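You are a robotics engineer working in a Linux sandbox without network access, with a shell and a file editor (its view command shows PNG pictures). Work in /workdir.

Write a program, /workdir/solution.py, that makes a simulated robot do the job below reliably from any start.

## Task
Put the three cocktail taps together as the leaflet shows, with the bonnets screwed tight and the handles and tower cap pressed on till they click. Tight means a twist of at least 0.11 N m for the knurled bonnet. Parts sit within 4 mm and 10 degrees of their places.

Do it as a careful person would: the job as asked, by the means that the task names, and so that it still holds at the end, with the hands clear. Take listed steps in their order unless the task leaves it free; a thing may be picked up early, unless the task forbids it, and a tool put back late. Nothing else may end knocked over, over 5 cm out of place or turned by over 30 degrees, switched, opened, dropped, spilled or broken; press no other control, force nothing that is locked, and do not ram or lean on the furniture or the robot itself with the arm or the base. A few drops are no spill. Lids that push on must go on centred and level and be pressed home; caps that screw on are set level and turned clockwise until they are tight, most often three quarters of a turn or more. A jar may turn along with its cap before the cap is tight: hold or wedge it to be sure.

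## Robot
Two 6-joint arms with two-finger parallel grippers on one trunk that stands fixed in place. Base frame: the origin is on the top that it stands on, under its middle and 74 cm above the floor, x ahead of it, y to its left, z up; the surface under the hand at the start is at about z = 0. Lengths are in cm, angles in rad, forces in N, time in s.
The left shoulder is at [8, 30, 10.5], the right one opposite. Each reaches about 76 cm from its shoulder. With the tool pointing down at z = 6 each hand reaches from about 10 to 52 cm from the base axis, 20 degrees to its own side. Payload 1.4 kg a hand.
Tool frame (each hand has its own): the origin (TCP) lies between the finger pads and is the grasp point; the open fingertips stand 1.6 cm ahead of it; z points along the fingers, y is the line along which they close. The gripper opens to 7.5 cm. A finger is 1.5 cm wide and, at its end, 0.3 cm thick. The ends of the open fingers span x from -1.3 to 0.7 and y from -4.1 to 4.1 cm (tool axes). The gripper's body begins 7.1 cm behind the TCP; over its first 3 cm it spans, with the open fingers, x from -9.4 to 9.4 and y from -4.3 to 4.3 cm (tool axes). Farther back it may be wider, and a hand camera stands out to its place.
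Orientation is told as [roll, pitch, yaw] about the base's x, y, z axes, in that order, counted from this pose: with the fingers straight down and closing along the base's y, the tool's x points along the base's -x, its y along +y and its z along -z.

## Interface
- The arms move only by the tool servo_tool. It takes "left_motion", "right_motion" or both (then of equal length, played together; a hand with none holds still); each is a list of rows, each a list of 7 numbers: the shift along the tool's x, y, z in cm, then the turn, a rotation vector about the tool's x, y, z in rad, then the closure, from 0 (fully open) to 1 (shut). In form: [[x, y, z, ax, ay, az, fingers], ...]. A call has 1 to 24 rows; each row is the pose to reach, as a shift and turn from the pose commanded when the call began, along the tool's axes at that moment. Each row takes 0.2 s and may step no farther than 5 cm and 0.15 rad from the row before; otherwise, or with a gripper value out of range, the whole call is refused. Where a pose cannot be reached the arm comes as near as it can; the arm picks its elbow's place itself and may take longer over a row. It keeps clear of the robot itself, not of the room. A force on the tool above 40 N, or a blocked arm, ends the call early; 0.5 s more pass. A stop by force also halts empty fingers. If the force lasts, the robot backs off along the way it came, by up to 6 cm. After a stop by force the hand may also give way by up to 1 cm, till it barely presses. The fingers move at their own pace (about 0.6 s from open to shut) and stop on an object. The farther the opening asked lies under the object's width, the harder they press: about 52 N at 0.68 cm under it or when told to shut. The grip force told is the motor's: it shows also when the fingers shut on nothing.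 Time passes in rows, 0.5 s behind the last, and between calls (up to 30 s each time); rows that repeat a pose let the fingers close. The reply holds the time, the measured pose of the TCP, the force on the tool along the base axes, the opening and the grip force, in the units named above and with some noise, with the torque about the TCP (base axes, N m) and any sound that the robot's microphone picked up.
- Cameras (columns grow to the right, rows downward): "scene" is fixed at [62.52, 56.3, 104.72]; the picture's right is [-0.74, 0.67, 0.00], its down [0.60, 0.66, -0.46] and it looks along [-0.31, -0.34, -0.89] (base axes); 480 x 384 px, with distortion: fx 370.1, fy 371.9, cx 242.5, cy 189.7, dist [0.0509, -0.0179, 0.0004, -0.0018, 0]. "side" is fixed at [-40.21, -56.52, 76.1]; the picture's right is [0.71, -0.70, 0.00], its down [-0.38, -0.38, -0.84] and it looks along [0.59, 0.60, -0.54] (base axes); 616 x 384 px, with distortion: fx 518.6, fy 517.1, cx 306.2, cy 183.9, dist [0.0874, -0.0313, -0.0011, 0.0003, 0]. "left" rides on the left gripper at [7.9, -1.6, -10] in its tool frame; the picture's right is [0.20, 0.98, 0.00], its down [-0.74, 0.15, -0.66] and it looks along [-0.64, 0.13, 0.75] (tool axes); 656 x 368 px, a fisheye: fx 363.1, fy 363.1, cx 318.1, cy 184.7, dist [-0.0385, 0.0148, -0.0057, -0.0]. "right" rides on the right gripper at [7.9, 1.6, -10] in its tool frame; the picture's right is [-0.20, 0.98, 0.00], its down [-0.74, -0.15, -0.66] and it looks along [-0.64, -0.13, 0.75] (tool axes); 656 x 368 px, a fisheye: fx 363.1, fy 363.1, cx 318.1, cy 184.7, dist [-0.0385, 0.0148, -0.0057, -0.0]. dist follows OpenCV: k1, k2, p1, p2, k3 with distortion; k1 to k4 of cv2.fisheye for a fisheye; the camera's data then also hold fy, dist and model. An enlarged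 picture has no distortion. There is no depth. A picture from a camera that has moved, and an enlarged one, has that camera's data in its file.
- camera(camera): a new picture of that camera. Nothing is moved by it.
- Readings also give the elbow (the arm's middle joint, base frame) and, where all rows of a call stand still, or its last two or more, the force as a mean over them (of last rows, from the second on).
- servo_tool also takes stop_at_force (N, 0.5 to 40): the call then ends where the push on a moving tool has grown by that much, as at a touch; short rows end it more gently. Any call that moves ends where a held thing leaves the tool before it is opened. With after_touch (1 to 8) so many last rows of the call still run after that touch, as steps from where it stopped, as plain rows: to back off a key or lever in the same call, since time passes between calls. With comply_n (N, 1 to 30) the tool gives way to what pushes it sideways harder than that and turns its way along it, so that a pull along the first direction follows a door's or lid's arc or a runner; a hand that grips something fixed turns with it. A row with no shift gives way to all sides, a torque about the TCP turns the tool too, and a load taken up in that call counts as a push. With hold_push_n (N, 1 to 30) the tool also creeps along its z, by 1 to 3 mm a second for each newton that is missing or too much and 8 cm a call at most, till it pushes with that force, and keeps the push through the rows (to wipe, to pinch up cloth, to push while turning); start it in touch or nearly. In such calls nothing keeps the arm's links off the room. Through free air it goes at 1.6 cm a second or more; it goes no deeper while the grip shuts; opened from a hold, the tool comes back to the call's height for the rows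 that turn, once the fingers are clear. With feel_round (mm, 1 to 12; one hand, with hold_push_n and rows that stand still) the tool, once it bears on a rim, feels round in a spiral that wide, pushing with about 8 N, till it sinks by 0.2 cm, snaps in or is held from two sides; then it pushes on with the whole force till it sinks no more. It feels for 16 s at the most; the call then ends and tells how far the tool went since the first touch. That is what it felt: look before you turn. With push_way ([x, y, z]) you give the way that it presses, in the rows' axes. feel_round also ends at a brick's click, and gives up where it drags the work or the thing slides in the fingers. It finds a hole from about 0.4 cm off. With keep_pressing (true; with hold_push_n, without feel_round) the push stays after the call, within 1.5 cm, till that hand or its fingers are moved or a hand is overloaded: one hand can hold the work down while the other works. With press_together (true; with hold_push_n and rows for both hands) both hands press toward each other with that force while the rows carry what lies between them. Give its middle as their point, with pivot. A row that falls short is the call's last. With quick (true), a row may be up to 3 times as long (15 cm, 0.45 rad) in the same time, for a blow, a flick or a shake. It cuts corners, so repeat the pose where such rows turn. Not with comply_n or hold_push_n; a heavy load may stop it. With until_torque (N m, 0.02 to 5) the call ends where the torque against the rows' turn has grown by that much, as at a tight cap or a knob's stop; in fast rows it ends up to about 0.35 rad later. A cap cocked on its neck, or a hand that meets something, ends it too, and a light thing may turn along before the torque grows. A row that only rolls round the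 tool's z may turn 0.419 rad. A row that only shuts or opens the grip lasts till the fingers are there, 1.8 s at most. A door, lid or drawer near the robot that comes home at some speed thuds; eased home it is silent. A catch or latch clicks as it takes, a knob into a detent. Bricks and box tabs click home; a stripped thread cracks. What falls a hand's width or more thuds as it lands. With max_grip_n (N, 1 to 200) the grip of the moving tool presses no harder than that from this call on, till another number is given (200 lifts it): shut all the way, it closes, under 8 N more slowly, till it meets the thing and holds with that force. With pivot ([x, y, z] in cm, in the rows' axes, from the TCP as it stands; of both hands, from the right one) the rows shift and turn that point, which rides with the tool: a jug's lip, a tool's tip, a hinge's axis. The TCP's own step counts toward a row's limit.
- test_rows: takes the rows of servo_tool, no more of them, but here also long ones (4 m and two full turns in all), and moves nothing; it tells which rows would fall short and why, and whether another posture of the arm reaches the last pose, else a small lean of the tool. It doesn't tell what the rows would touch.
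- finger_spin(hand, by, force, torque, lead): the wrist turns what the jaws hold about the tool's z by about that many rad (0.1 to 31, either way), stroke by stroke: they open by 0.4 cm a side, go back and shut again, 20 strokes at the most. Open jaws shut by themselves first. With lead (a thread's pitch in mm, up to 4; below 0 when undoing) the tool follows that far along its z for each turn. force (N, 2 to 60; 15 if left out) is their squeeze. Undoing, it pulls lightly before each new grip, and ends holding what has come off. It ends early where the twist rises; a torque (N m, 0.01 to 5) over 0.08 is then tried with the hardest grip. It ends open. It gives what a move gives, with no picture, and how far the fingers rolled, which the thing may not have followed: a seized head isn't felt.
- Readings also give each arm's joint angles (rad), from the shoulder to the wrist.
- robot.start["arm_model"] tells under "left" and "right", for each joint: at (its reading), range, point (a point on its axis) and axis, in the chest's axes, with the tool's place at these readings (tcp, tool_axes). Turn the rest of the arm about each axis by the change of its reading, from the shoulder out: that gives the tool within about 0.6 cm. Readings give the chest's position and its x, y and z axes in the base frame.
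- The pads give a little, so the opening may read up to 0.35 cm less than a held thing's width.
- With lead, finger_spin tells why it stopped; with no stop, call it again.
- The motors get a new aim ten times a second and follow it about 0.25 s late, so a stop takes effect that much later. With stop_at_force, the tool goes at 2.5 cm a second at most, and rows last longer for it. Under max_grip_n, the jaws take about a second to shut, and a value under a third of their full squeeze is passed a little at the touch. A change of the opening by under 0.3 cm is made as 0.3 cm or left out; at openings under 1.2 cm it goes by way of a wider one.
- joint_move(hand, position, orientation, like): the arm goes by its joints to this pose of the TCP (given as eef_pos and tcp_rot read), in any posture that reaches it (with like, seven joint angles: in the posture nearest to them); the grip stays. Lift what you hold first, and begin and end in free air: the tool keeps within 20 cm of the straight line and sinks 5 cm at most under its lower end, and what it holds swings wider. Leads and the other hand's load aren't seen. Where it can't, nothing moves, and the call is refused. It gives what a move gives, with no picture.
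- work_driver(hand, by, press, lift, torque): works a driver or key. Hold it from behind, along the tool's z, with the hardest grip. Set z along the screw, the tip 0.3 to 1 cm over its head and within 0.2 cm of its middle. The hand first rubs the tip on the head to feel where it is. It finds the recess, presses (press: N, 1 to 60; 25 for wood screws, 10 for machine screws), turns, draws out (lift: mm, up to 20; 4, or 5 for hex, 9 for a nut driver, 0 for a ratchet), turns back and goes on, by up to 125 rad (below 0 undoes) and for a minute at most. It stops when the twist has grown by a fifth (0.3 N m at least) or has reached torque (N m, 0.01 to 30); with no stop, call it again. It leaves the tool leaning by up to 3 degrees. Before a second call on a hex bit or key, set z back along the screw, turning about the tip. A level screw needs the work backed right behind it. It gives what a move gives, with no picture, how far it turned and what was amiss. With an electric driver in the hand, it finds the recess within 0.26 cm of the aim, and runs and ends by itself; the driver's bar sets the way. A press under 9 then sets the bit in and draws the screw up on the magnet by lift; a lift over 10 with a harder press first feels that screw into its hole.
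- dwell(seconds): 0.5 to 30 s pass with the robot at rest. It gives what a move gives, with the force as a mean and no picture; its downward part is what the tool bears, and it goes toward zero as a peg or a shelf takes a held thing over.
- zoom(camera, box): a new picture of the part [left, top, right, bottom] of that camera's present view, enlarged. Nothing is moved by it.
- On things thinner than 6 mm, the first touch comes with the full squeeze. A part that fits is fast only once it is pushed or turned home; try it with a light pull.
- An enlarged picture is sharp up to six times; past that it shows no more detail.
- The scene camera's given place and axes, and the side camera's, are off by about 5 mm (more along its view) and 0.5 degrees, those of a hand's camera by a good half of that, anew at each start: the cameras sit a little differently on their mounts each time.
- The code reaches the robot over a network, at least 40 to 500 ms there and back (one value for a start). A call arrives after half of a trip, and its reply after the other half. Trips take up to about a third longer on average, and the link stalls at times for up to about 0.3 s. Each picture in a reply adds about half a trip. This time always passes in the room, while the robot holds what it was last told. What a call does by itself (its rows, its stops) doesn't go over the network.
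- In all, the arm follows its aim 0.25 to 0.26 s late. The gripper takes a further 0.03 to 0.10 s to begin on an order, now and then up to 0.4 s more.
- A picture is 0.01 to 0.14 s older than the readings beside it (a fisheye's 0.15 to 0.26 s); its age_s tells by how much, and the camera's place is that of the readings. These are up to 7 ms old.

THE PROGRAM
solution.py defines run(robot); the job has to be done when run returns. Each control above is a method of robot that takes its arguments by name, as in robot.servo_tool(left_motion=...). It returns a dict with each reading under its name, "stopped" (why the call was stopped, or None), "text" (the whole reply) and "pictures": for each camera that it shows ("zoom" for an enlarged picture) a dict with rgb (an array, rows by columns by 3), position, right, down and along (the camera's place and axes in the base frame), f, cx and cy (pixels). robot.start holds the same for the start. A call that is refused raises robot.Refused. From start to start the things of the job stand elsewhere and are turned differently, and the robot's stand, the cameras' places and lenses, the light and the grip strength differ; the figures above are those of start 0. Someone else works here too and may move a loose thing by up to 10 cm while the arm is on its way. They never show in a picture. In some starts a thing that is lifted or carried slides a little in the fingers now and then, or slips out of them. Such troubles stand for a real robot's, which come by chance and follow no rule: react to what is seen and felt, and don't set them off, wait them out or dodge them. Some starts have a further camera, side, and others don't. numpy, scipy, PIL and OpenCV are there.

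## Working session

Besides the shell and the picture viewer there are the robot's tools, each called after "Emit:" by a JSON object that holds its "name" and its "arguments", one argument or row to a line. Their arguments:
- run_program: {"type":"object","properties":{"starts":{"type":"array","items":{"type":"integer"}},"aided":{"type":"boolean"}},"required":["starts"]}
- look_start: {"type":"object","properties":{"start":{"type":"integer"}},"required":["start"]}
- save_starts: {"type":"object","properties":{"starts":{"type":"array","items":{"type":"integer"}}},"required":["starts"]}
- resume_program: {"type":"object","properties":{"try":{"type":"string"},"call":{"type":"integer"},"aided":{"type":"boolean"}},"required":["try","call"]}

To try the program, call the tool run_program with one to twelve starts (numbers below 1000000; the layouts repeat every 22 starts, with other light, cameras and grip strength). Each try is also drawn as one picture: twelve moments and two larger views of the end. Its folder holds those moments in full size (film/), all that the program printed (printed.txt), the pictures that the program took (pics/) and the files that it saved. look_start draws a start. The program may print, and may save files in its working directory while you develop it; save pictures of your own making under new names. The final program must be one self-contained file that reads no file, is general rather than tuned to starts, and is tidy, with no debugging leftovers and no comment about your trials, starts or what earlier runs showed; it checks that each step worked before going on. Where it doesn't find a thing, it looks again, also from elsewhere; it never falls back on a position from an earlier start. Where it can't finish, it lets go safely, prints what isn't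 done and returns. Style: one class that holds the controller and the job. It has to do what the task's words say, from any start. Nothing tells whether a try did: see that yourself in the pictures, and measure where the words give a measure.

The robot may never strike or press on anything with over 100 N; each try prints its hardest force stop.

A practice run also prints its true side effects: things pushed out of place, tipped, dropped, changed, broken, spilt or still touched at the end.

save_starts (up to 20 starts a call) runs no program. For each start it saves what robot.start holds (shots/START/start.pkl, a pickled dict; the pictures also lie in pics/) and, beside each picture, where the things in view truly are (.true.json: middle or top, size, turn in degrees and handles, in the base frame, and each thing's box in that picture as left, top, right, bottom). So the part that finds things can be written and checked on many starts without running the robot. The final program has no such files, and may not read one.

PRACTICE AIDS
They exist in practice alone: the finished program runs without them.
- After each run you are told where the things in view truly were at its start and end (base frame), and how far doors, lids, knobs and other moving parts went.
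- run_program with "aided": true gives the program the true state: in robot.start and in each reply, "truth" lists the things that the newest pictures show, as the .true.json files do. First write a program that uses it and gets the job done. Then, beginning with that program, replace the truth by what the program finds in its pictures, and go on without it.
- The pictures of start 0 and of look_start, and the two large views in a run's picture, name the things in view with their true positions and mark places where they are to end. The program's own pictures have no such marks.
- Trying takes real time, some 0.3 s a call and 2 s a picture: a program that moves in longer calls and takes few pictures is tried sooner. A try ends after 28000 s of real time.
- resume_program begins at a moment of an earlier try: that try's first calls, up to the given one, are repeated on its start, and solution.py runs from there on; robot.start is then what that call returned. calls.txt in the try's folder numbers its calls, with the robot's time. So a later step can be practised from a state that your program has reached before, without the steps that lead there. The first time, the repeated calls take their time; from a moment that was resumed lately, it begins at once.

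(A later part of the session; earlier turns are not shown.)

```bash
cd /workdir; cat src/e_look.py; cat dev.py; cat ed.py tile.py
```

```text
    # ------------------------------------------------------------ looking

    def snap(self, arm, point, half):
        """An enlarged picture by the arm's camera that takes in half a width about a point in the world."""
        x, y, z = apply(inv(self.tool(arm) @ arm.eye), point)
        lens, r = arm.lens, np.hypot(x, y)
        angle = np.arctan2(r, z)
        angle *= 1 + sum(k * angle ** (2 * i + 2) for i, k in enumerate(lens["dist"]))
        size = np.array(lens["rgb"].shape[1::-1])
        middle = np.clip(np.array([lens["cx"], lens["cy"]]) + lens["f"] * angle * np.array([x, y]) / r, 45, size - 45)
        reach = np.minimum(max(45, lens["f"] * np.arctan2(half, np.hypot(r, z))), np.minimum(middle, size - middle))
        reply = self.call("zoom", camera=arm.hand, box=[float(v) for v in np.r_[middle - reach, middle + reach]])
        view = make_view(reply["pictures"]["zoom"])
        view.told = inv(self.footing(arm)) @ view.pose
        arm.read = view.told @ inv(arm.camera)
        view.arm, view.joints, view.width = arm, self.joints(arm), self.reply[arm.hand + "_width"]
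        return view

    def situate(self, view, but=()):
        """Sets a view into the world as it is known now, with all that may hide something in it."""
        view.screens = [S for thing in self.things if not any(thing is b for b in but)
                        for S in moved(self.pose_of(thing), SHAPES[thing.kind].solids)]
        if view.arm:
            tool = self.frames(view.arm, view.joints)[6]
            view.pose = tool @ view.arm.eye
            view.screens += moved(tool, fingers(view.width).solids)
        return view

    def pose_of(self, thing):
        return next((self.tool(arm) @ thing.grip for arm in self.arms if arm.held is thing), thing.pose)

    def fixed_views(self):
        """Undistorted pictures of the cameras that stand in the room, posed in the base frame."""
        views = []
        for name in ("scene", "side"):
            if name in self.robot.start["pictures"]:
                size = self.robot.start["pictures"][name]["rgb"].shape[1::-1]
                views.append(make_view(self.call("zoom", camera=name, box=[0, 0, *size])["pictures"]["zoom"]))
                views[-1].arm = None
        return views

    def viewpoints(self, arm, point, near, far, gap=2.5, count=4000):
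        """Free postures in which the arm's camera has a point before it, and where the camera then is."""
        tilt, yaw, roll, u, v, depth = self.random.uniform((-25, 0, -25, -0.25, -0.35, near),
                                                           (65, 360, 25, 0.25, 0.05, far), (count, 6)).T
        rays = np.c_[u, v, np.ones(count)]
        poses = pointing(tilt, yaw) @ turn(0, roll * DEG)
        in_tool = apply(arm.eye, rays * (depth / norm(rays, axis=1))[:, None])
        poses[:, :3, 3] = point - (poses[:, :3, :3] @ in_tool[..., None])[..., 0]
        q = self.joints_for(arm, poses)
        ok = self.clearance(arm, q, arm.width, arm.held) > gap
        return q[ok], (poses[ok] @ arm.eye)[:, :3, 3]

    def parking(self, arm):
        return np.array([0.35 * SIDE[arm.hand], -0.55, 1.55, 1.55, 0.0, 0.0])

    def use(self, arm):
        """Takes the other arm out of the way."""
        for other in self.arms:
            if other is not arm and np.abs(self.joints(other) - self.parking(other)).max() > 0.1:
                self.travel(other, self.parking(other))

    def find_tower(self):
        """Sets the world frame on the tower, as the fixed cameras show it. Gives their views."""
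        views, tower = self.fixed_views(), SHAPES["tower"]
        poses = [shift(x, y) @ turn(2, a * DEG) for x in (25, 55) for y in (-30, 0, 30) for a in range(0, 360, 12)]
        close = [search(tower, [M @ turn(2, a * DEG) for a in range(-9, 10, 3)], views, 2.5, 0.5)[0]
                 for _, M in search(tower, poses, views, 15, 1.5, 4, 6)]
        M = max(close, key=lambda found: found[0])[1]
        seen = [fit(tower, M, [view], [1, 1, 0.7, 0.01, 0.01, 0.03], (3, 2, 1, 0.8)) for view in views]
        if max(s.match for s in seen) < 0.5:
            raise Setback("the tower was not found")
        for view, s in zip(views, seen):
            view.pose = inv(s.pose) @ view.pose
        self.stand = inv(levelled(max(seen, key=lambda s: s.match).pose, 0))
        self.things = [Record(kind="tower", pose=np.eye(4), rack=None)]
        self.room = [np.array([[-1.0, 0, 0, -TABLE[1][0]]]), np.array([[0, -1.0, 0, -TABLE[1][1]]])] \
            + moved(self.stand, [cone(4.5, 0, 4.5, 12), cone(3, 0, 3, 120)]
                    + [S for y in (30, -30) for S in moved(shift(6, y), [cone(5.5, 0, 5.5, 14.5)])])
        return views

    def gauge_camera(self, arm):
        """Finds how the camera sits on its mount, from its own fingers."""
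        for _ in range(3):
            view = self.snap(arm, apply(self.tool(arm), (0, 0, -0.8)), 7)
            view.pose = arm.camera = inv(read_pose(self.call("dwell", seconds=0.5), arm.hand)) @ view.told
            seen = fit(fingers(view.width), np.eye(4), [view], [0.3] * 3 + [0.005] * 3, (16, 10, 6, 3, 1.5, 0.8),
                       arm.camera)
            if seen.match > 0.7:
                arm.eye = inv(seen.pose) @ arm.camera
                return
            self.swing(arm, [self.joints(arm), self.joints(arm) - [0, 0, 0, 0.15, 0, 0]])
        raise Setback("the %s hand's camera does not show its fingers" % arm.hand)

    def sight_tower(self, arm):
        """Takes a picture of the whole tower and learns the arm's flaws from it."""
        tower, pivot = SHAPES["tower"], shift(-7, 0, 10)
        view = self.situate(self.snap(arm, pivot[:3, 3], 22), self.things[:1])
        ray = pivot[:3, 3] - view.pose[:3, 3]
        ray /= norm(ray)
        across = np.cross(ray, Z) / norm(np.cross(ray, Z))
        offsets = square(6, 0.6) @ [across, np.cross(ray, across), ray]
        starts = []
        for roll, depth in product((-6, -3, 0, 3, 6), (-1.5, 0, 1.5)):
            M = pivot @ twist(np.r_[depth * ray, roll * DEG * ray]) @ inv(pivot)
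            table = scores(tower, M, [view], offsets, 0.6)
            starts.append((table.max(), shift(*offsets[table.argmax()]) @ M))
        starts.sort(key=lambda s: -s[0])
        seen = max((fit(tower, M, [view], [2] * 3 + [0.1] * 3, (8, 5, 3, 2, 1.2, 0.8), pivot) for _, M in starts[:4]),
                   key=lambda s: s.match)
        if seen.match > 0.72:
            seen.pose = seen.pose @ pivot
            self.learn(arm, view, seen, pivot, [0.05] * 3 + [0.002] * 3)
        return seen.match > 0.72

    def gauge_arm(self, arm):
        """Looks at the tower from postures that differ much, to learn where the hand truly is."""
        self.use(arm)
        q, eyes = self.viewpoints(arm, (-7, 0, 11), 24, 42, gap=4.5)
        q = q[eyes[:, 2] > 22]
        far = 200 - norm((q - self.joints(arm)) * LEVERS, axis=1)
        for n in range(min(8, len(q))):
            goal = q[far.argmax()]
            self.travel(arm, goal)
            self.sight_tower(arm)
            if len(arm.sights) >= 4:
                return
            far = np.minimum(far if n else np.inf, norm((q - goal) * [1, 1, 1, 1, 1, 0.5], axis=1))
        if len(arm.sights) < 2:
            raise Setback("the %s hand's camera does not find the tower" % arm.hand)
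import json,re,pickle,glob,sys,time
import numpy as np, cv2
np.set_printoptions(suppress=True,precision=3,linewidth=190)
def params(): return json.load(open('/workdir/params.json'))
def subst(src,par,nd=3): return re.sub(r'\$(\w+)',lambda m:repr(round(float(par[m.group(1)]),nd)),src)
def source(f): return open('/workdir/src/'+f).read()
exec(source('a_geom.py')+source('b_vision.py'))
def shapes(par=None):
    g=dict(globals()); exec(subst(source('c_shapes.py'),par or params(),6),g); return g
exec(subst(source('c_shapes.py'),params()))
from tile import tile
def draw(s,M,view,im=None,k=1,col=(0,255,0),gamma=.7,spacing=5):
    if im is None: im=cv2.resize((255*(np.clip(view.rgb[:,:,::-1],0,255)/255)**gamma).astype(np.uint8),None,fx=k,fy=k,interpolation=cv2.INTER_CUBIC)
    for p in outline(s,M,view,spacing)[2]: cv2.circle(im,tuple(np.round(((p+.5)*k-.5)*16).astype(int)),14,col,-1,cv2.LINE_AA,4)
    return im
def pinhole(p,f=None,size=None):
    """remap a start picture to a pinhole one"""
    H,W=p['rgb'].shape[:2]; f=f or p['f']; w,h=size or (W,H); K=np.array([[p['f'],0,p['cx']],[0,p.get('fy',p['f']),p['cy']],[0,0,1]]); N=np.array([[f,0,w/2],[0,f,h/2],[0,0,1]])
    if p.get('model')=='fisheye': m=cv2.fisheye.initUndistortRectifyMap(K,np.array(p['dist']),np.eye(3),N,(w,h),cv2.CV_32FC1)
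    else: m=cv2.initUndistortRectifyMap(K,np.array(p.get('dist',[0.]*5)),np.eye(3),N,(w,h),cv2.CV_32FC1)
    return dict(p,rgb=cv2.remap(np.ascontiguousarray(p['rgb']),*m,cv2.INTER_CUBIC,borderMode=cv2.BORDER_REPLICATE),f=f,cx=w/2,cy=h/2)
def refine(groups,free,sched=(3,3,2,2,1.5,1.5,1,1,.8,.8),pw=20,save=True):
    """groups: Records with M, items=[(maker(g)->shape, view)], spread, pivot(optional)"""
    par=params(); n=len(free)
    for G in groups: G.M0=G.M.copy(); G.pivot=getattr(G,'pivot',np.eye(4))
    for sg in sched:
        g0=shapes(par); gs=[shapes({**par,f:par[f]+1e-4}) for f in free]
        A=np.zeros((n,n)); b=np.zeros(n); keep=[]
        for G in groups:
            rows=[]
            for mk,v in G.items:
                s=mk(g0); P,Q,uv,nr=outline(s,G.M,v,5); N=inv(v.pose)@G.M; eye=inv(N)[:3,3]; step=5*norm(eye)/v.f
                if not len(P): continue
                P0=edges(s,eye,step)[0]; idx=np.array([np.argmin(np.abs(P0-p).sum(1)) for p in P])
                g=v.f/Q[:,2:]*np.c_[nr,-(nr*Q[:,:2]).sum(1)/Q[:,2]]@N[:3,:3]; Jp=np.zeros((len(P),n))
                for j,gg in enumerate(gs):
                    P1=edges(mk(gg),eye,step)[0]
                    if P1.shape==P0.shape: Jp[:,j]=((P1-P0)[idx]*g).sum(1)/1e-4
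                Jp[np.abs(Jp)>2e3]=0; g=g@G.pivot[:3,:3]
                off,w=edge_peaks(v,uv,nr,int(3*sg+2)); a=w*np.exp(-.5*(off/sg)**2); tot=a.sum(1)
                rows.append(np.c_[g,np.cross(apply(inv(G.pivot),P),g),tot/(tot+.15),(a*off).sum(1)/(tot+1e-9),Jp])
            r=np.vstack(rows); Jm,W,tgt,Jp=r[:,:6],r[:,6],r[:,7],r[:,8:]; G.match=W.mean()
            pr=np.diag(np.square(2/np.array(G.spread))); sofar=untwist(inv(G.M0@G.pivot)@G.M@G.pivot)
            Hm=inv(Jm.T@(Jm*W[:,None])+pr); B=Jm.T@(Jp*W[:,None]); gm=Jm.T@(W*tgt)*1.3-pr@sofar
            A+=Jp.T@(Jp*W[:,None])-B.T@Hm@B; b+=Jp.T@(W*tgt)*1.3-B.T@Hm@gm; keep.append((Hm,B,gm))
        x=np.linalg.solve(A+pw*np.eye(n),b)
        for f,d in zip(free,x): par[f]=round(par[f]+float(d),4)
        for G,(Hm,B,gm) in zip(groups,keep): G.M=G.M@G.pivot@twist(Hm@(gm-B@x))@inv(G.pivot)
    print({k:round(par[k],3) for k in free}); print(np.round([G.match for G in groups],2))
    if save: json.dump(par,open('/workdir/params.json','w'))
    return shapes(par)
def setp(**kw):
    p=params(); p.update(kw); json.dump(p,open('/workdir/params.json','w'))
def base_of(h): return shift(6,30*SIDE[h])
def grid(r,step,dims=2):
    a=np.arange(-r,r+1e-6,step); return np.array([(x,y,0) for x in a for y in a])
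def coarse(s,M,v,r=3,step=.4,yaws=(0,),depths=(0,)):
    """shift across the view"""
    best=(-9,M); d=apply(M,(0,0,0))-v.pose[:3,3]; d/=norm(d); u=np.cross(d,v.pose[:3,0]); u/=norm(u); off=grid(r,step)@np.array([u,np.cross(d,u),d])
    for a in yaws:
        for dd in depths:
            N=shift(*(d*dd))@M@turn(2,a*DEG); sc=scores(s,N,[v],off,step); i=sc.argmax()
            if sc[i]>best[0]: best=(sc[i],shift(*off[i])@N)
    return best[1]
def handview(e,mount=np.eye(4)):
    h=e['h']; v=make_view(e['pic']); F=base_of(h)@read_pose(e['read'],h); v.pose=F@mount@inv(F)@v.pose; v.screens=moved(F,fingers(e['read'][h+'_width']).solids); v.tool=F; return v
def load_class():
    exec(subst(''.join(open(f).read() for f in sorted(glob.glob('/workdir/src/[d-z]*.py'))),params()),globals()); return TapAssembly
def lastrun(): return sorted(glob.glob('/workdir/runs/*'))[-1]
def sub(f,*pairs):
    f='/workdir/'+f; s=open(f).read()
    for a,b in pairs:
        assert s.count(a)==1,(a,s.count(a)); s=s.replace(a,b)
    open(f,'w').write(s)
def swap(f,start,end,new):
    f='/workdir/'+f; s=open(f).read(); assert s.count(start)==1,(start,s.count(start)); i=s.index(start); j=s.index(end,i+len(start)) if end else len(s)
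    open(f,'w').write(s[:i]+new+s[j:])
import sys, cv2, numpy as np, glob
def tile(files,out,cols=3,w=None,label=True):
    ims=[cv2.imread(f) if isinstance(f,str) else f for f in files]
    if w: ims=[cv2.resize(i,(w,int(i.shape[0]*w/i.shape[1])),interpolation=cv2.INTER_AREA if w<i.shape[1] else cv2.INTER_CUBIC) for i in ims]
    H=max(i.shape[0] for i in ims); W=max(i.shape[1] for i in ims)
    o=[]
    for f,i in zip(files,ims):
        c=np.zeros((H,W,3),np.uint8); c[:i.shape[0],:i.shape[1]]=i
        if label and isinstance(f,str): cv2.putText(c,f.split('/')[-1][:-4],(4,16),0,0.5,(0,255,255),1)
        o.append(c)
    cols=min(cols,len(o))
    while len(o)%cols: o.append(np.zeros((H,W,3),np.uint8))
    cv2.imwrite(out,np.vstack([np.hstack(o[i:i+cols]) for i in range(0,len(o),cols)]))
if __name__=='__main__':
    out=sys.argv[1]; cols=int(sys.argv[2]); w=int(sys.argv[3]) or None
    tile(sys.argv[4:],out,cols,w)
```

View /workdir/start0/pics/000_scene.png

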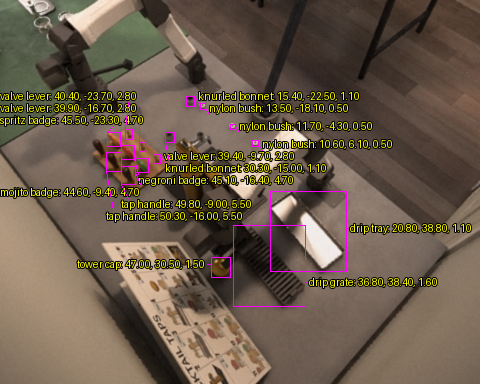

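```bash
cd /workdir; ls runs runs/011_start6 runs/011_start6/pics view | head -150; cat runs/011_start6/log.txt | head -40; python3 -c "
import json
for t in json.load(open('shots/6/pics/000_scene.true.json')): print(t)
"
```

```text
runs:
002_start1
003_start0
004_start6
005_start16
005_start3
005_start6
005_start9
006_start6
007_start3
007_start6
008_start6
009_start3
010_start6
011_start6

runs/011_start6:
calls.txt
film
film.png
log.pkl
log.txt
pics
printed.txt
solution.py
state_29.pkl

runs/011_start6/pics:
000_left.json
000_left.png
000_right.json
000_right.png
000_scene.json
000_scene.png
000_side.json
000_side.png
004_zoom.json
004_zoom.png
005_zoom.json
005_zoom.png
006_zoom.json
006_zoom.png
010_zoom.json
010_zoom.png
012_zoom.json
012_zoom.png
015_zoom.json
015_zoom.png
019_zoom.json
019_zoom.png
020_zoom.json
020_zoom.png
028_zoom.json
028_zoom.png
031_zoom.json
031_zoom.png
035_zoom.json
035_zoom.png
039_zoom.json
039_zoom.png

view:
a.png
b.png
m1.png
m2.png
m3.png
[4 6s] stand [38.61 11.7   0.    0.    0.    0.  ]
[4 6s] ['stopped', 'text', '1.02 times; it has an f, cx and cy of its own', 'truth']
[6 10s] mount [-0.07 -0.01 -0.03 -0.01 -0.    0.  ]
[8 13s] learn left 0.77 [ 0.61 -1.14 -0.07  0.02 -0.03  0.17]
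[10 18s] learn left 0.78 [-0.12 -0.34  0.05 -0.88  0.2   0.21]
[12 22s] learn left 0.8 [ 0.03  0.03 -0.08 -0.01  0.57 -0.04]
[15 31s] learn left 0.77 [ 0.08 -0.05  0.03 -0.45  0.03 -0.22]
[15 31s] [-0.2   1.17  0.13  0.18 -0.67  0.38  0.11  0.36  0.3   0.08  0.63  0.02  0.12  0.53  0.47]
[17 33s] mount [-0.1   0.15  0.08  0.   -0.01  0.  ]
[21 44s] learn right 0.76 [ 0.47 -1.31  0.07  1.47  3.85 -2.71]
[23 49s] learn right 0.83 [-0.14  0.41  0.13  0.85 -0.5  -0.44]
[26 59s] learn right 0.81 [ 0.17 -0.25 -0.02  0.29 -0.01 -0.28]
[29 66s] learn right 0.8 [-0.28  0.13  0.09  0.42  0.14  0.16]
[29 66s] [ 0.27  1.06  0.02 -0.61 -0.84  1.04 -0.15 -0.34  0.17  0.71 -3.18  0.03  0.11  0.38  0.89]
[29 66s] checkpoint gauged 53
[30 69s] arrive [ 0.8 -1.   2.2] [0.11 0.08 0.36] dq [-0.19  0.19 -0.83  0.73 -0.05  0.25] [-1.3, -2.7, -2.4]
[31 70s] dwell [ 0.8 -1.   2.3] [0.11 0.08 0.36] dq [-0.19  0.2  -0.87  0.76 -0.05  0.25] [-1.7, -3.0, -3.0]
[32 71s] dwell [ 0.8 -1.   2.3] [0.11 0.08 0.36] dq [-0.19  0.2  -0.87  0.76 -0.05  0.25] [-1.4, -2.2, -2.5]
[33 72s] dwell [ 0.8 -1.   2.4] [0.11 0.08 0.36] dq [-0.19  0.21 -0.91  0.79 -0.05  0.25] [-1.7, -1.5, -3.0]
[34 73s] dwell [ 0.8 -0.9  2.4] [0.11 0.08 0.36] dq [-0.18  0.23 -0.94  0.79 -0.04  0.25] [-1.9, -1.9, -1.4]
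[35 74s] dwell [ 0.8 -0.9  2.4] [0.11 0.08 0.36] dq [-0.18  0.23 -0.94  0.79 -0.04  0.25] [-1.1, -1.8, -2.2]
[36 75s] dwell [ 0.8 -0.9  2.5] [0.11 0.08 0.36] dq [-0.18  0.24 -0.97  0.82 -0.04  0.25] [-1.2, -1.0, -1.4]
[37 79s] dwell3 [ 0.8 -0.8  2.5] [-0.01  0.08  0.36] dq [-0.23  0.24 -0.96  0.79 -0.19  0.22] [-0.9, -1.6, -1.0]
[38 83s] dwell3 [ 0.9 -0.8  2.5] [-0.01  0.08  0.36] dq [-0.24  0.26 -0.98  0.79 -0.2   0.21] [-1.1, -0.9, -1.4]
[39 86s] dwell3 [ 0.9 -0.7  2.5] [0.11 0.08 0.36] dq [-0.18  0.3  -1.04  0.83 -0.04  0.25] [-0.5, -1.0, -0.1]
[40 87s] (0.1, 0, 0) [ 0.8 -1.3  2. ] [0.11 0.2  0.38] dq [-0.22  0.23 -0.92  0.89 -0.09  0.25] [-0.9, -0.7, -0.2]
[41 88s] (0.2, 0, 0) [ 0.5 -0.8  1.8] [0.11 0.09 0.36] dq [-0.13  0.17 -0.72  0.64 -0.01  0.29] [-2.4, -3.1, -2.0]
[42 90s] (0.1, 0, 0) [ 0.5 -0.6  1.2] [0.02 0.15 0.3 ] dq [-0.15  0.2  -0.64  0.59 -0.12  0.21] [0.7, 0.1, 1.5]
[43 91s] (0, 0, 0) [0.4 0.2 1.2] [-0.11  0.16  0.19] dq [-0.13  0.35 -0.82  0.61 -0.23  0.12] [1.3, 0.7, 1.2]
[44 92s] (0, 0.1, 0) [ 0.3 -0.6  1.1] [-0.11  0.16  0.19] dq [-0.17  0.15 -0.55  0.53 -0.27  0.09] [0.2, -2.5, -2.2]
[45 93s] (0, 0.2, 0) [-0.2 -0.7  1.2] [-0.2   0.17  0.11] dq [-0.14  0.08 -0.47  0.53 -0.33  0.03] [-1.2, -2.8, -2.3]
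[46 94s] (0, 0.1, 0) [0.4 0.1 1.1] [-0.11  0.16  0.19] dq [-0.13  0.31 -0.75  0.57 -0.24  0.11] [0.0, -1.5, -1.2]
[47 96s] (0, 0, 0) [ 0.1 -0.2 -1.5] [0.03 0.57 0.16] dq [-0.08  0.41 -0.51  0.67 -0.12  0.14] [2.2, 3.0, 1.9]
[48 97s] (0, 0, -0.2) [ 0.4 -0.1 -1.2] [0.12 0.62 0.24] dq [-0.08  0.57 -0.82  0.88 -0.04  0.23] [2.2, 3.3, 2.2]
[49 98s] (0, 0, -0.4) [-0.1 -0.7 -1.4] [-0.03  0.68  0.17] dq [-0.13  0.4  -0.59  0.86 -0.23  0.13] [0.6, 3.0, 1.9]
[50 99s] (0, 0, -0.6) [-0.1 -0.5 -0.6] [-0.03  0.69  0.17] dq [-0.11  0.51 -0.94  1.1  -0.21  0.15] [0.7, 0.3, 1.5]
[51 101s] (0, 0, -1) [ 0.4 -0.5 -1.9] [-0.03  0.69  0.17] dq [-0.18  0.45 -0.55  0.76 -0.26  0.1 ] [0.2, 3.4, 3.1]
[52 102s] (0, 0, -2) [-0.3 -0.2 -0.7] [-0.08  0.35  0.13] dq [-0.05  0.19 -0.27  0.42 -0.18  0.12] [1.2, 1.9, 1.8]
[53 104s] (0, 0, -3) [ 0.2 -0.5 -1. ] [-0.08  0.36  0.13] dq [-0.15  0.18 -0.2   0.36 -0.25  0.06] [1.1, 2.1, 1.6]
[54 107s] (0, 0, 0) [0.6 1.1 1.3] [-0.15 -0.42  0.23] dq [-0.06 -0.05  0.05 -0.44 -0.14  0.16] [-1.3, -3.3, -3.5]
time_s
things
```

```bash
cd /workdir; python3 tile.py view/a.png 3 640 runs/011_start6/pics/{004,005,010,015,028,031}_zoom.png; python3 -c "
import json
d=json.load(open('shots/6/pics/000_scene.true.json'))
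for t in d['things']: print(t)
"; python3 -c "
import pickle
L=pickle.load(open('runs/011_start6/log.pkl','rb'))['log']
print(L[-1][3]['text']); print(list(L[-1][3]))
"
```

```text
{'name': 'drip tray', 'centre': [22.4, 43.2, 1.1], 'size': [24.0, 9.0, 2.2], 'yaw': -107.0, 'tilt': 0, 'foot_top_z': [0.0, 2.2], 'box': [98, 199, 163, 249]}
{'name': 'drip grate', 'centre': [37.2, 42.0, 1.6], 'size': [23.0, 8.1, 3.2], 'yaw': -97.0, 'tilt': 0, 'foot_top_z': [0.0, 3.2], 'box': [111, 164, 187, 195]}
{'name': 'negroni badge', 'centre': [40.6, -21.6, 4.7], 'size': [5.0, 0.8, 6.5], 'yaw': -99.0, 'tilt': 0, 'foot_top_z': [1.4, 7.9], 'box': [342, 169, 359, 178]}
{'name': 'valve lever', 'centre': [36.5, -13.9, 2.8], 'size': [1.3, 1.3, 4.6], 'yaw': -99.0, 'tilt': 0, 'foot_top_z': [0.5, 5.1], 'box': [322, 184, 328, 191]}
{'name': 'nylon bush', 'centre': [29.1, -11.8, 0.5], 'size': [1.9, 1.9, 1.0], 'yaw': -92.0, 'tilt': 0, 'foot_top_z': [0.0, 1.0], 'box': [315, 208, 321, 216]}
{'name': 'spritz badge', 'centre': [39.5, -28.5, 4.7], 'size': [5.0, 0.8, 6.5], 'yaw': -99.0, 'tilt': 0, 'foot_top_z': [1.4, 7.9], 'box': [365, 173, 381, 182]}
{'name': 'valve lever', 'centre': [35.4, -20.8, 2.8], 'size': [1.3, 1.3, 4.6], 'yaw': -99.0, 'tilt': 0, 'foot_top_z': [0.5, 5.1], 'box': [344, 187, 349, 195]}
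{'name': 'nylon bush', 'centre': [12.0, -11.4, 0.5], 'size': [1.9, 1.9, 1.0], 'yaw': -74.0, 'tilt': 0, 'foot_top_z': [0.0, 1.0], 'box': [315, 262, 321, 269]}
{'name': 'mojito badge', 'centre': [41.7, -14.7, 4.7], 'size': [5.0, 0.8, 6.5], 'yaw': -99.0, 'tilt': 0, 'foot_top_z': [1.4, 7.9], 'box': [320, 164, 336, 174]}
{'name': 'valve lever', 'centre': [34.4, -27.7, 2.8], 'size': [1.3, 1.3, 4.6], 'yaw': -99.0, 'tilt': 0, 'foot_top_z': [0.5, 5.1], 'box': [367, 191, 372, 199]}
{'name': 'nylon bush', 'centre': [24.8, -26.9, 0.5], 'size': [1.9, 1.9, 1.0], 'yaw': -80.0, 'tilt': 0, 'foot_top_z': [0.0, 1.0], 'box': [364, 224, 371, 230]}
{'name': 'tower cap', 'centre': [48.1, 35.6, 1.5], 'size': [5.4, 5.4, 2.9], 'yaw': -78.0, 'tilt': 0, 'foot_top_z': [0.0, 2.9]}
{'name': 'knurled bonnet', 'centre': [15.3, -6.5, 1.1], 'size': [2.9, 2.9, 2.2], 'yaw': -101.0, 'tilt': 0, 'foot_top_z': [0.0, 2.2], 'box': [297, 248, 306, 259]}
{'name': 'tap handle', 'centre': [46.8, -15.5, 5.5], 'size': [2.4, 2.4, 8.2], 'yaw': -99.0, 'tilt': 0, 'foot_top_z': [1.4, 9.6], 'box': [326, 147, 336, 163]}
{'name': 'knurled bonnet', 'centre': [17.1, -24.2, 1.1], 'size': [2.9, 2.9, 2.2], 'yaw': -96.0, 'tilt': 0, 'foot_top_z': [0.0, 2.2], 'box': [354, 244, 365, 256]}
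{'name': 'tap handle', 'centre': [45.7, -22.4, 5.5], 'size': [2.4, 2.4, 8.2], 'yaw': -99.0, 'tilt': 0, 'foot_top_z': [1.4, 9.6], 'box': [347, 150, 358, 167]}
t: 118.9
left_eef_pos: [24.02, 36.74, 24.19]
left_tcp_rot: [0.003, -0.586, 0.345]
left_wrist_force: [0.5, 0.3, -0.3]
left_ft_torque: [0.01, 0.02, -0.04]
left_width: 7.5
left_gripper_force: 0.1
left_joint angles: [-0.358, -0.545, 0.0, 1.789, 1.312, 1.569, -0.009]
left_elbow: [-4.91, 25.89, 33.1]
right_eef_pos: [29.21, 10.2, 24.31]
right_tcp_rot: [0.11, -0.871, 0.829]
right_wrist_force: [1.8, 4.0, 2.0]
right_ft_torque: [-0.02, 0.05, -0.03]
right_width: 7.5
right_gripper_force: 0.0
right_joint angles: [1.056, 0.168, 0.0, 1.379, 0.721, 1.634, 0.145]
right_elbow: [9.2, -24.39, 36.48]
right joints allow a turn about the tool's z of: [1.92, -2.269]
chest position: [0.0, -0.0, 10.51]
chest axes: [[1.0, 0.0, 0.0], [0.0, 1.0, 0.0], [0.0, 0.0, 1.0]]
['stopped', 'text', 't', 'left_eef_pos', 'left_tcp_rot', 'left_wrist_force', 'left_ft_torque', 'left_width', 'left_gripper_force', 'left_joint angles', 'left_elbow', 'right_eef_pos', 'right_tcp_rot', 'right_wrist_force', 'right_ft_torque', 'right_width', 'right_gripper_force', 'right_joint angles', 'right_elbow', "right joints allow a turn about the tool's z of", 'chest position', 'chest axes', 'truth']
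```

View /workdir/view/a.png

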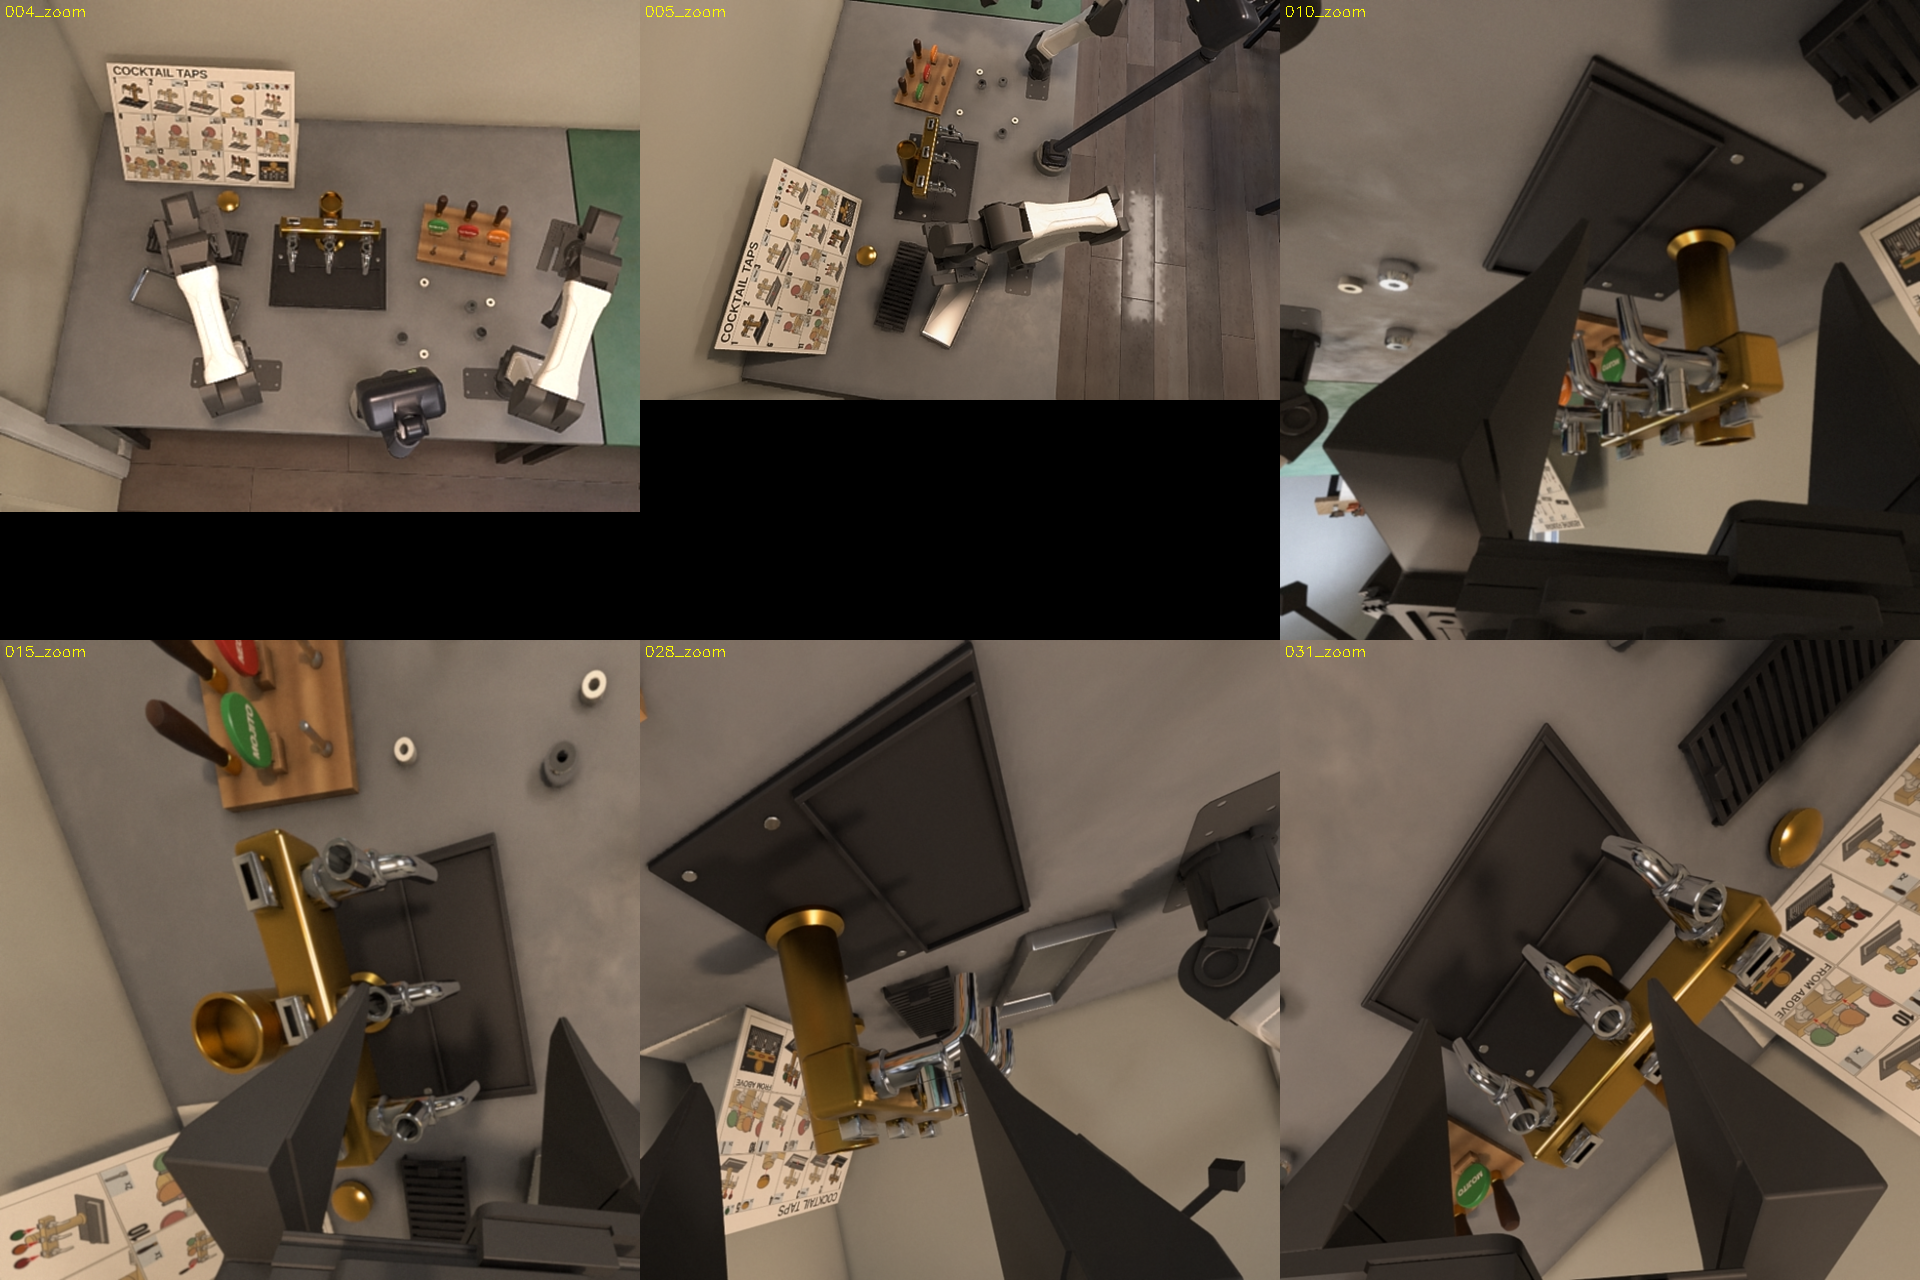

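```bash
cd /workdir; sed -n 24,34p runs/011_start6/calls.txt | cut -c1-200; cat runs/011_start6/printed.txt; python3 - <<'E'
import pickle
L=pickle.load(open('runs/011_start6/log.pkl','rb'))['log']
for e in L[-6:]:
    print(e[0],e[1],{k:v for k,v in e[2].items() if 'motion' not in k},e[3]['stopped']); print('   ',[l for l in e[3]['text'].split('\n') if not l.startswith(('left_','right_','chest','t:'))])
print(L[28][3]['truth'] if 'truth' in L[28][3] else None)
E
```

```text
24 55.2 s servo_tool
25 58.6 s servo_tool
26 58.6 s zoom
27 64.3 s servo_tool
28 65.7 s servo_tool
29 65.8 s zoom
30 69.0 s servo_tool
31 70.1 s dwell
32 71.2 s dwell
33 72.2 s dwell
34 73.3 s dwell
calls 61 real 81
56 servo_tool {} None
    ["right joints allow a turn about the tool's z of: [1.92, -2.269]"]
57 servo_tool {'stop_at_force': 2} stopped in row 2 (right hand): the force on the tool changed by as much as was asked; the commanded pose now lies on the row's line, as far along as the tool got
    ["right joints allow a turn about the tool's z of: [1.92, -2.269]", "stopped in row 2 (right hand): the force on the tool changed by as much as was asked; the commanded pose now lies on the row's line, as far along as the tool got"]
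58 servo_tool {} None
    ["right joints allow a turn about the tool's z of: [1.92, -2.269]"]
59 servo_tool {'stop_at_force': 4} stopped in row 2 (right hand): the force on the tool changed by as much as was asked; the commanded pose now lies on the row's line, as far along as the tool got
    ["right joints allow a turn about the tool's z of: [1.92, -2.269]", "stopped in row 2 (right hand): the force on the tool changed by as much as was asked; the commanded pose now lies on the row's line, as far along as the tool got"]
60 servo_tool {} None
    ["right joints allow a turn about the tool's z of: [1.92, -2.269]"]
61 servo_tool {'stop_at_force': 6} None
    ["right joints allow a turn about the tool's z of: [1.92, -2.269]"]
[{'name': 'drip tray', 'centre': [22.4, 43.2, 1.1], 'size': [24.0, 9.0, 2.2], 'yaw': -107.0, 'tilt': 0, 'foot_top_z': [0.0, 2.2]}, {'name': 'drip grate', 'centre': [37.2, 42.0, 1.6], 'size': [23.0, 8.1, 3.2], 'yaw': -97.0, 'tilt': 0, 'foot_top_z': [0.0, 3.2]}, {'name': 'negroni badge', 'centre': [40.6, -21.6, 4.7], 'size': [5.0, 0.8, 6.5], 'yaw': -99.0, 'tilt': 0, 'foot_top_z': [1.4, 7.9]}, {'name': 'valve lever', 'centre': [36.5, -13.9, 2.8], 'size': [1.3, 1.3, 4.6], 'yaw': -99.0, 'tilt': 0, 'foot_top_z': [0.5, 5.1]}, {'name': 'nylon bush', 'centre': [29.1, -11.8, 0.5], 'size': [1.9, 1.9, 1.0], 'yaw': -92.0, 'tilt': 0, 'foot_top_z': [0.0, 1.0]}, {'name': 'spritz badge', 'centre': [39.5, -28.5, 4.7], 'size': [5.0, 0.8, 6.5], 'yaw': -99.0, 'tilt': 0, 'foot_top_z': [1.4, 7.9]}, {'name': 'valve lever', 'centre': [35.4, -20.8, 2.8], 'size': [1.3, 1.3, 4.6], 'yaw': -99.0, 'tilt': 0, 'foot_top_z': [0.5, 5.1]}, {'name': 'nylon bush', 'centre': [12.0, -11.4, 0.5], 'size': [1.9, 1.9, 1.0], 'yaw': -74.0, 'tilt': 0, 'foot_top_z': [0.0, 1.0]}, {'name': 'mojito badge',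 'centre': [41.7, -14.7, 4.7], 'size': [5.0, 0.8, 6.5], 'yaw': -99.0, 'tilt': 0, 'foot_top_z': [1.4, 7.9]}, {'name': 'valve lever', 'centre': [34.4, -27.7, 2.8], 'size': [1.3, 1.3, 4.6], 'yaw': -99.0, 'tilt': 0, 'foot_top_z': [0.5, 5.1]}, {'name': 'nylon bush', 'centre': [24.8, -26.9, 0.5], 'size': [1.9, 1.9, 1.0], 'yaw': -80.0, 'tilt': 0, 'foot_top_z': [0.0, 1.0]}, {'name': 'tower cap', 'centre': [48.1, 35.6, 1.5], 'size': [5.4, 5.4, 2.9], 'yaw': -78.0, 'tilt': 0, 'foot_top_z': [0.0, 2.9]}, {'name': 'knurled bonnet', 'centre': [15.3, -6.5, 1.1], 'size': [2.9, 2.9, 2.2], 'yaw': -101.0, 'tilt': 0, 'foot_top_z': [0.0, 2.2]}, {'name': 'tap handle', 'centre': [46.8, -15.5, 5.5], 'size': [2.4, 2.4, 8.2], 'yaw': -99.0, 'tilt': 0, 'foot_top_z': [1.4, 9.6]}, {'name': 'knurled bonnet', 'centre': [17.1, -24.2, 1.1], 'size': [2.9, 2.9, 2.2], 'yaw': -96.0, 'tilt': 0, 'foot_top_z': [0.0, 2.2]}, {'name': 'tap handle', 'centre': [45.7, -22.4, 5.5], 'size': [2.4, 2.4, 8.2], 'yaw': -99.0, 'tilt': 0, 'foot_top_z': [1.4, 9.6]}]
```

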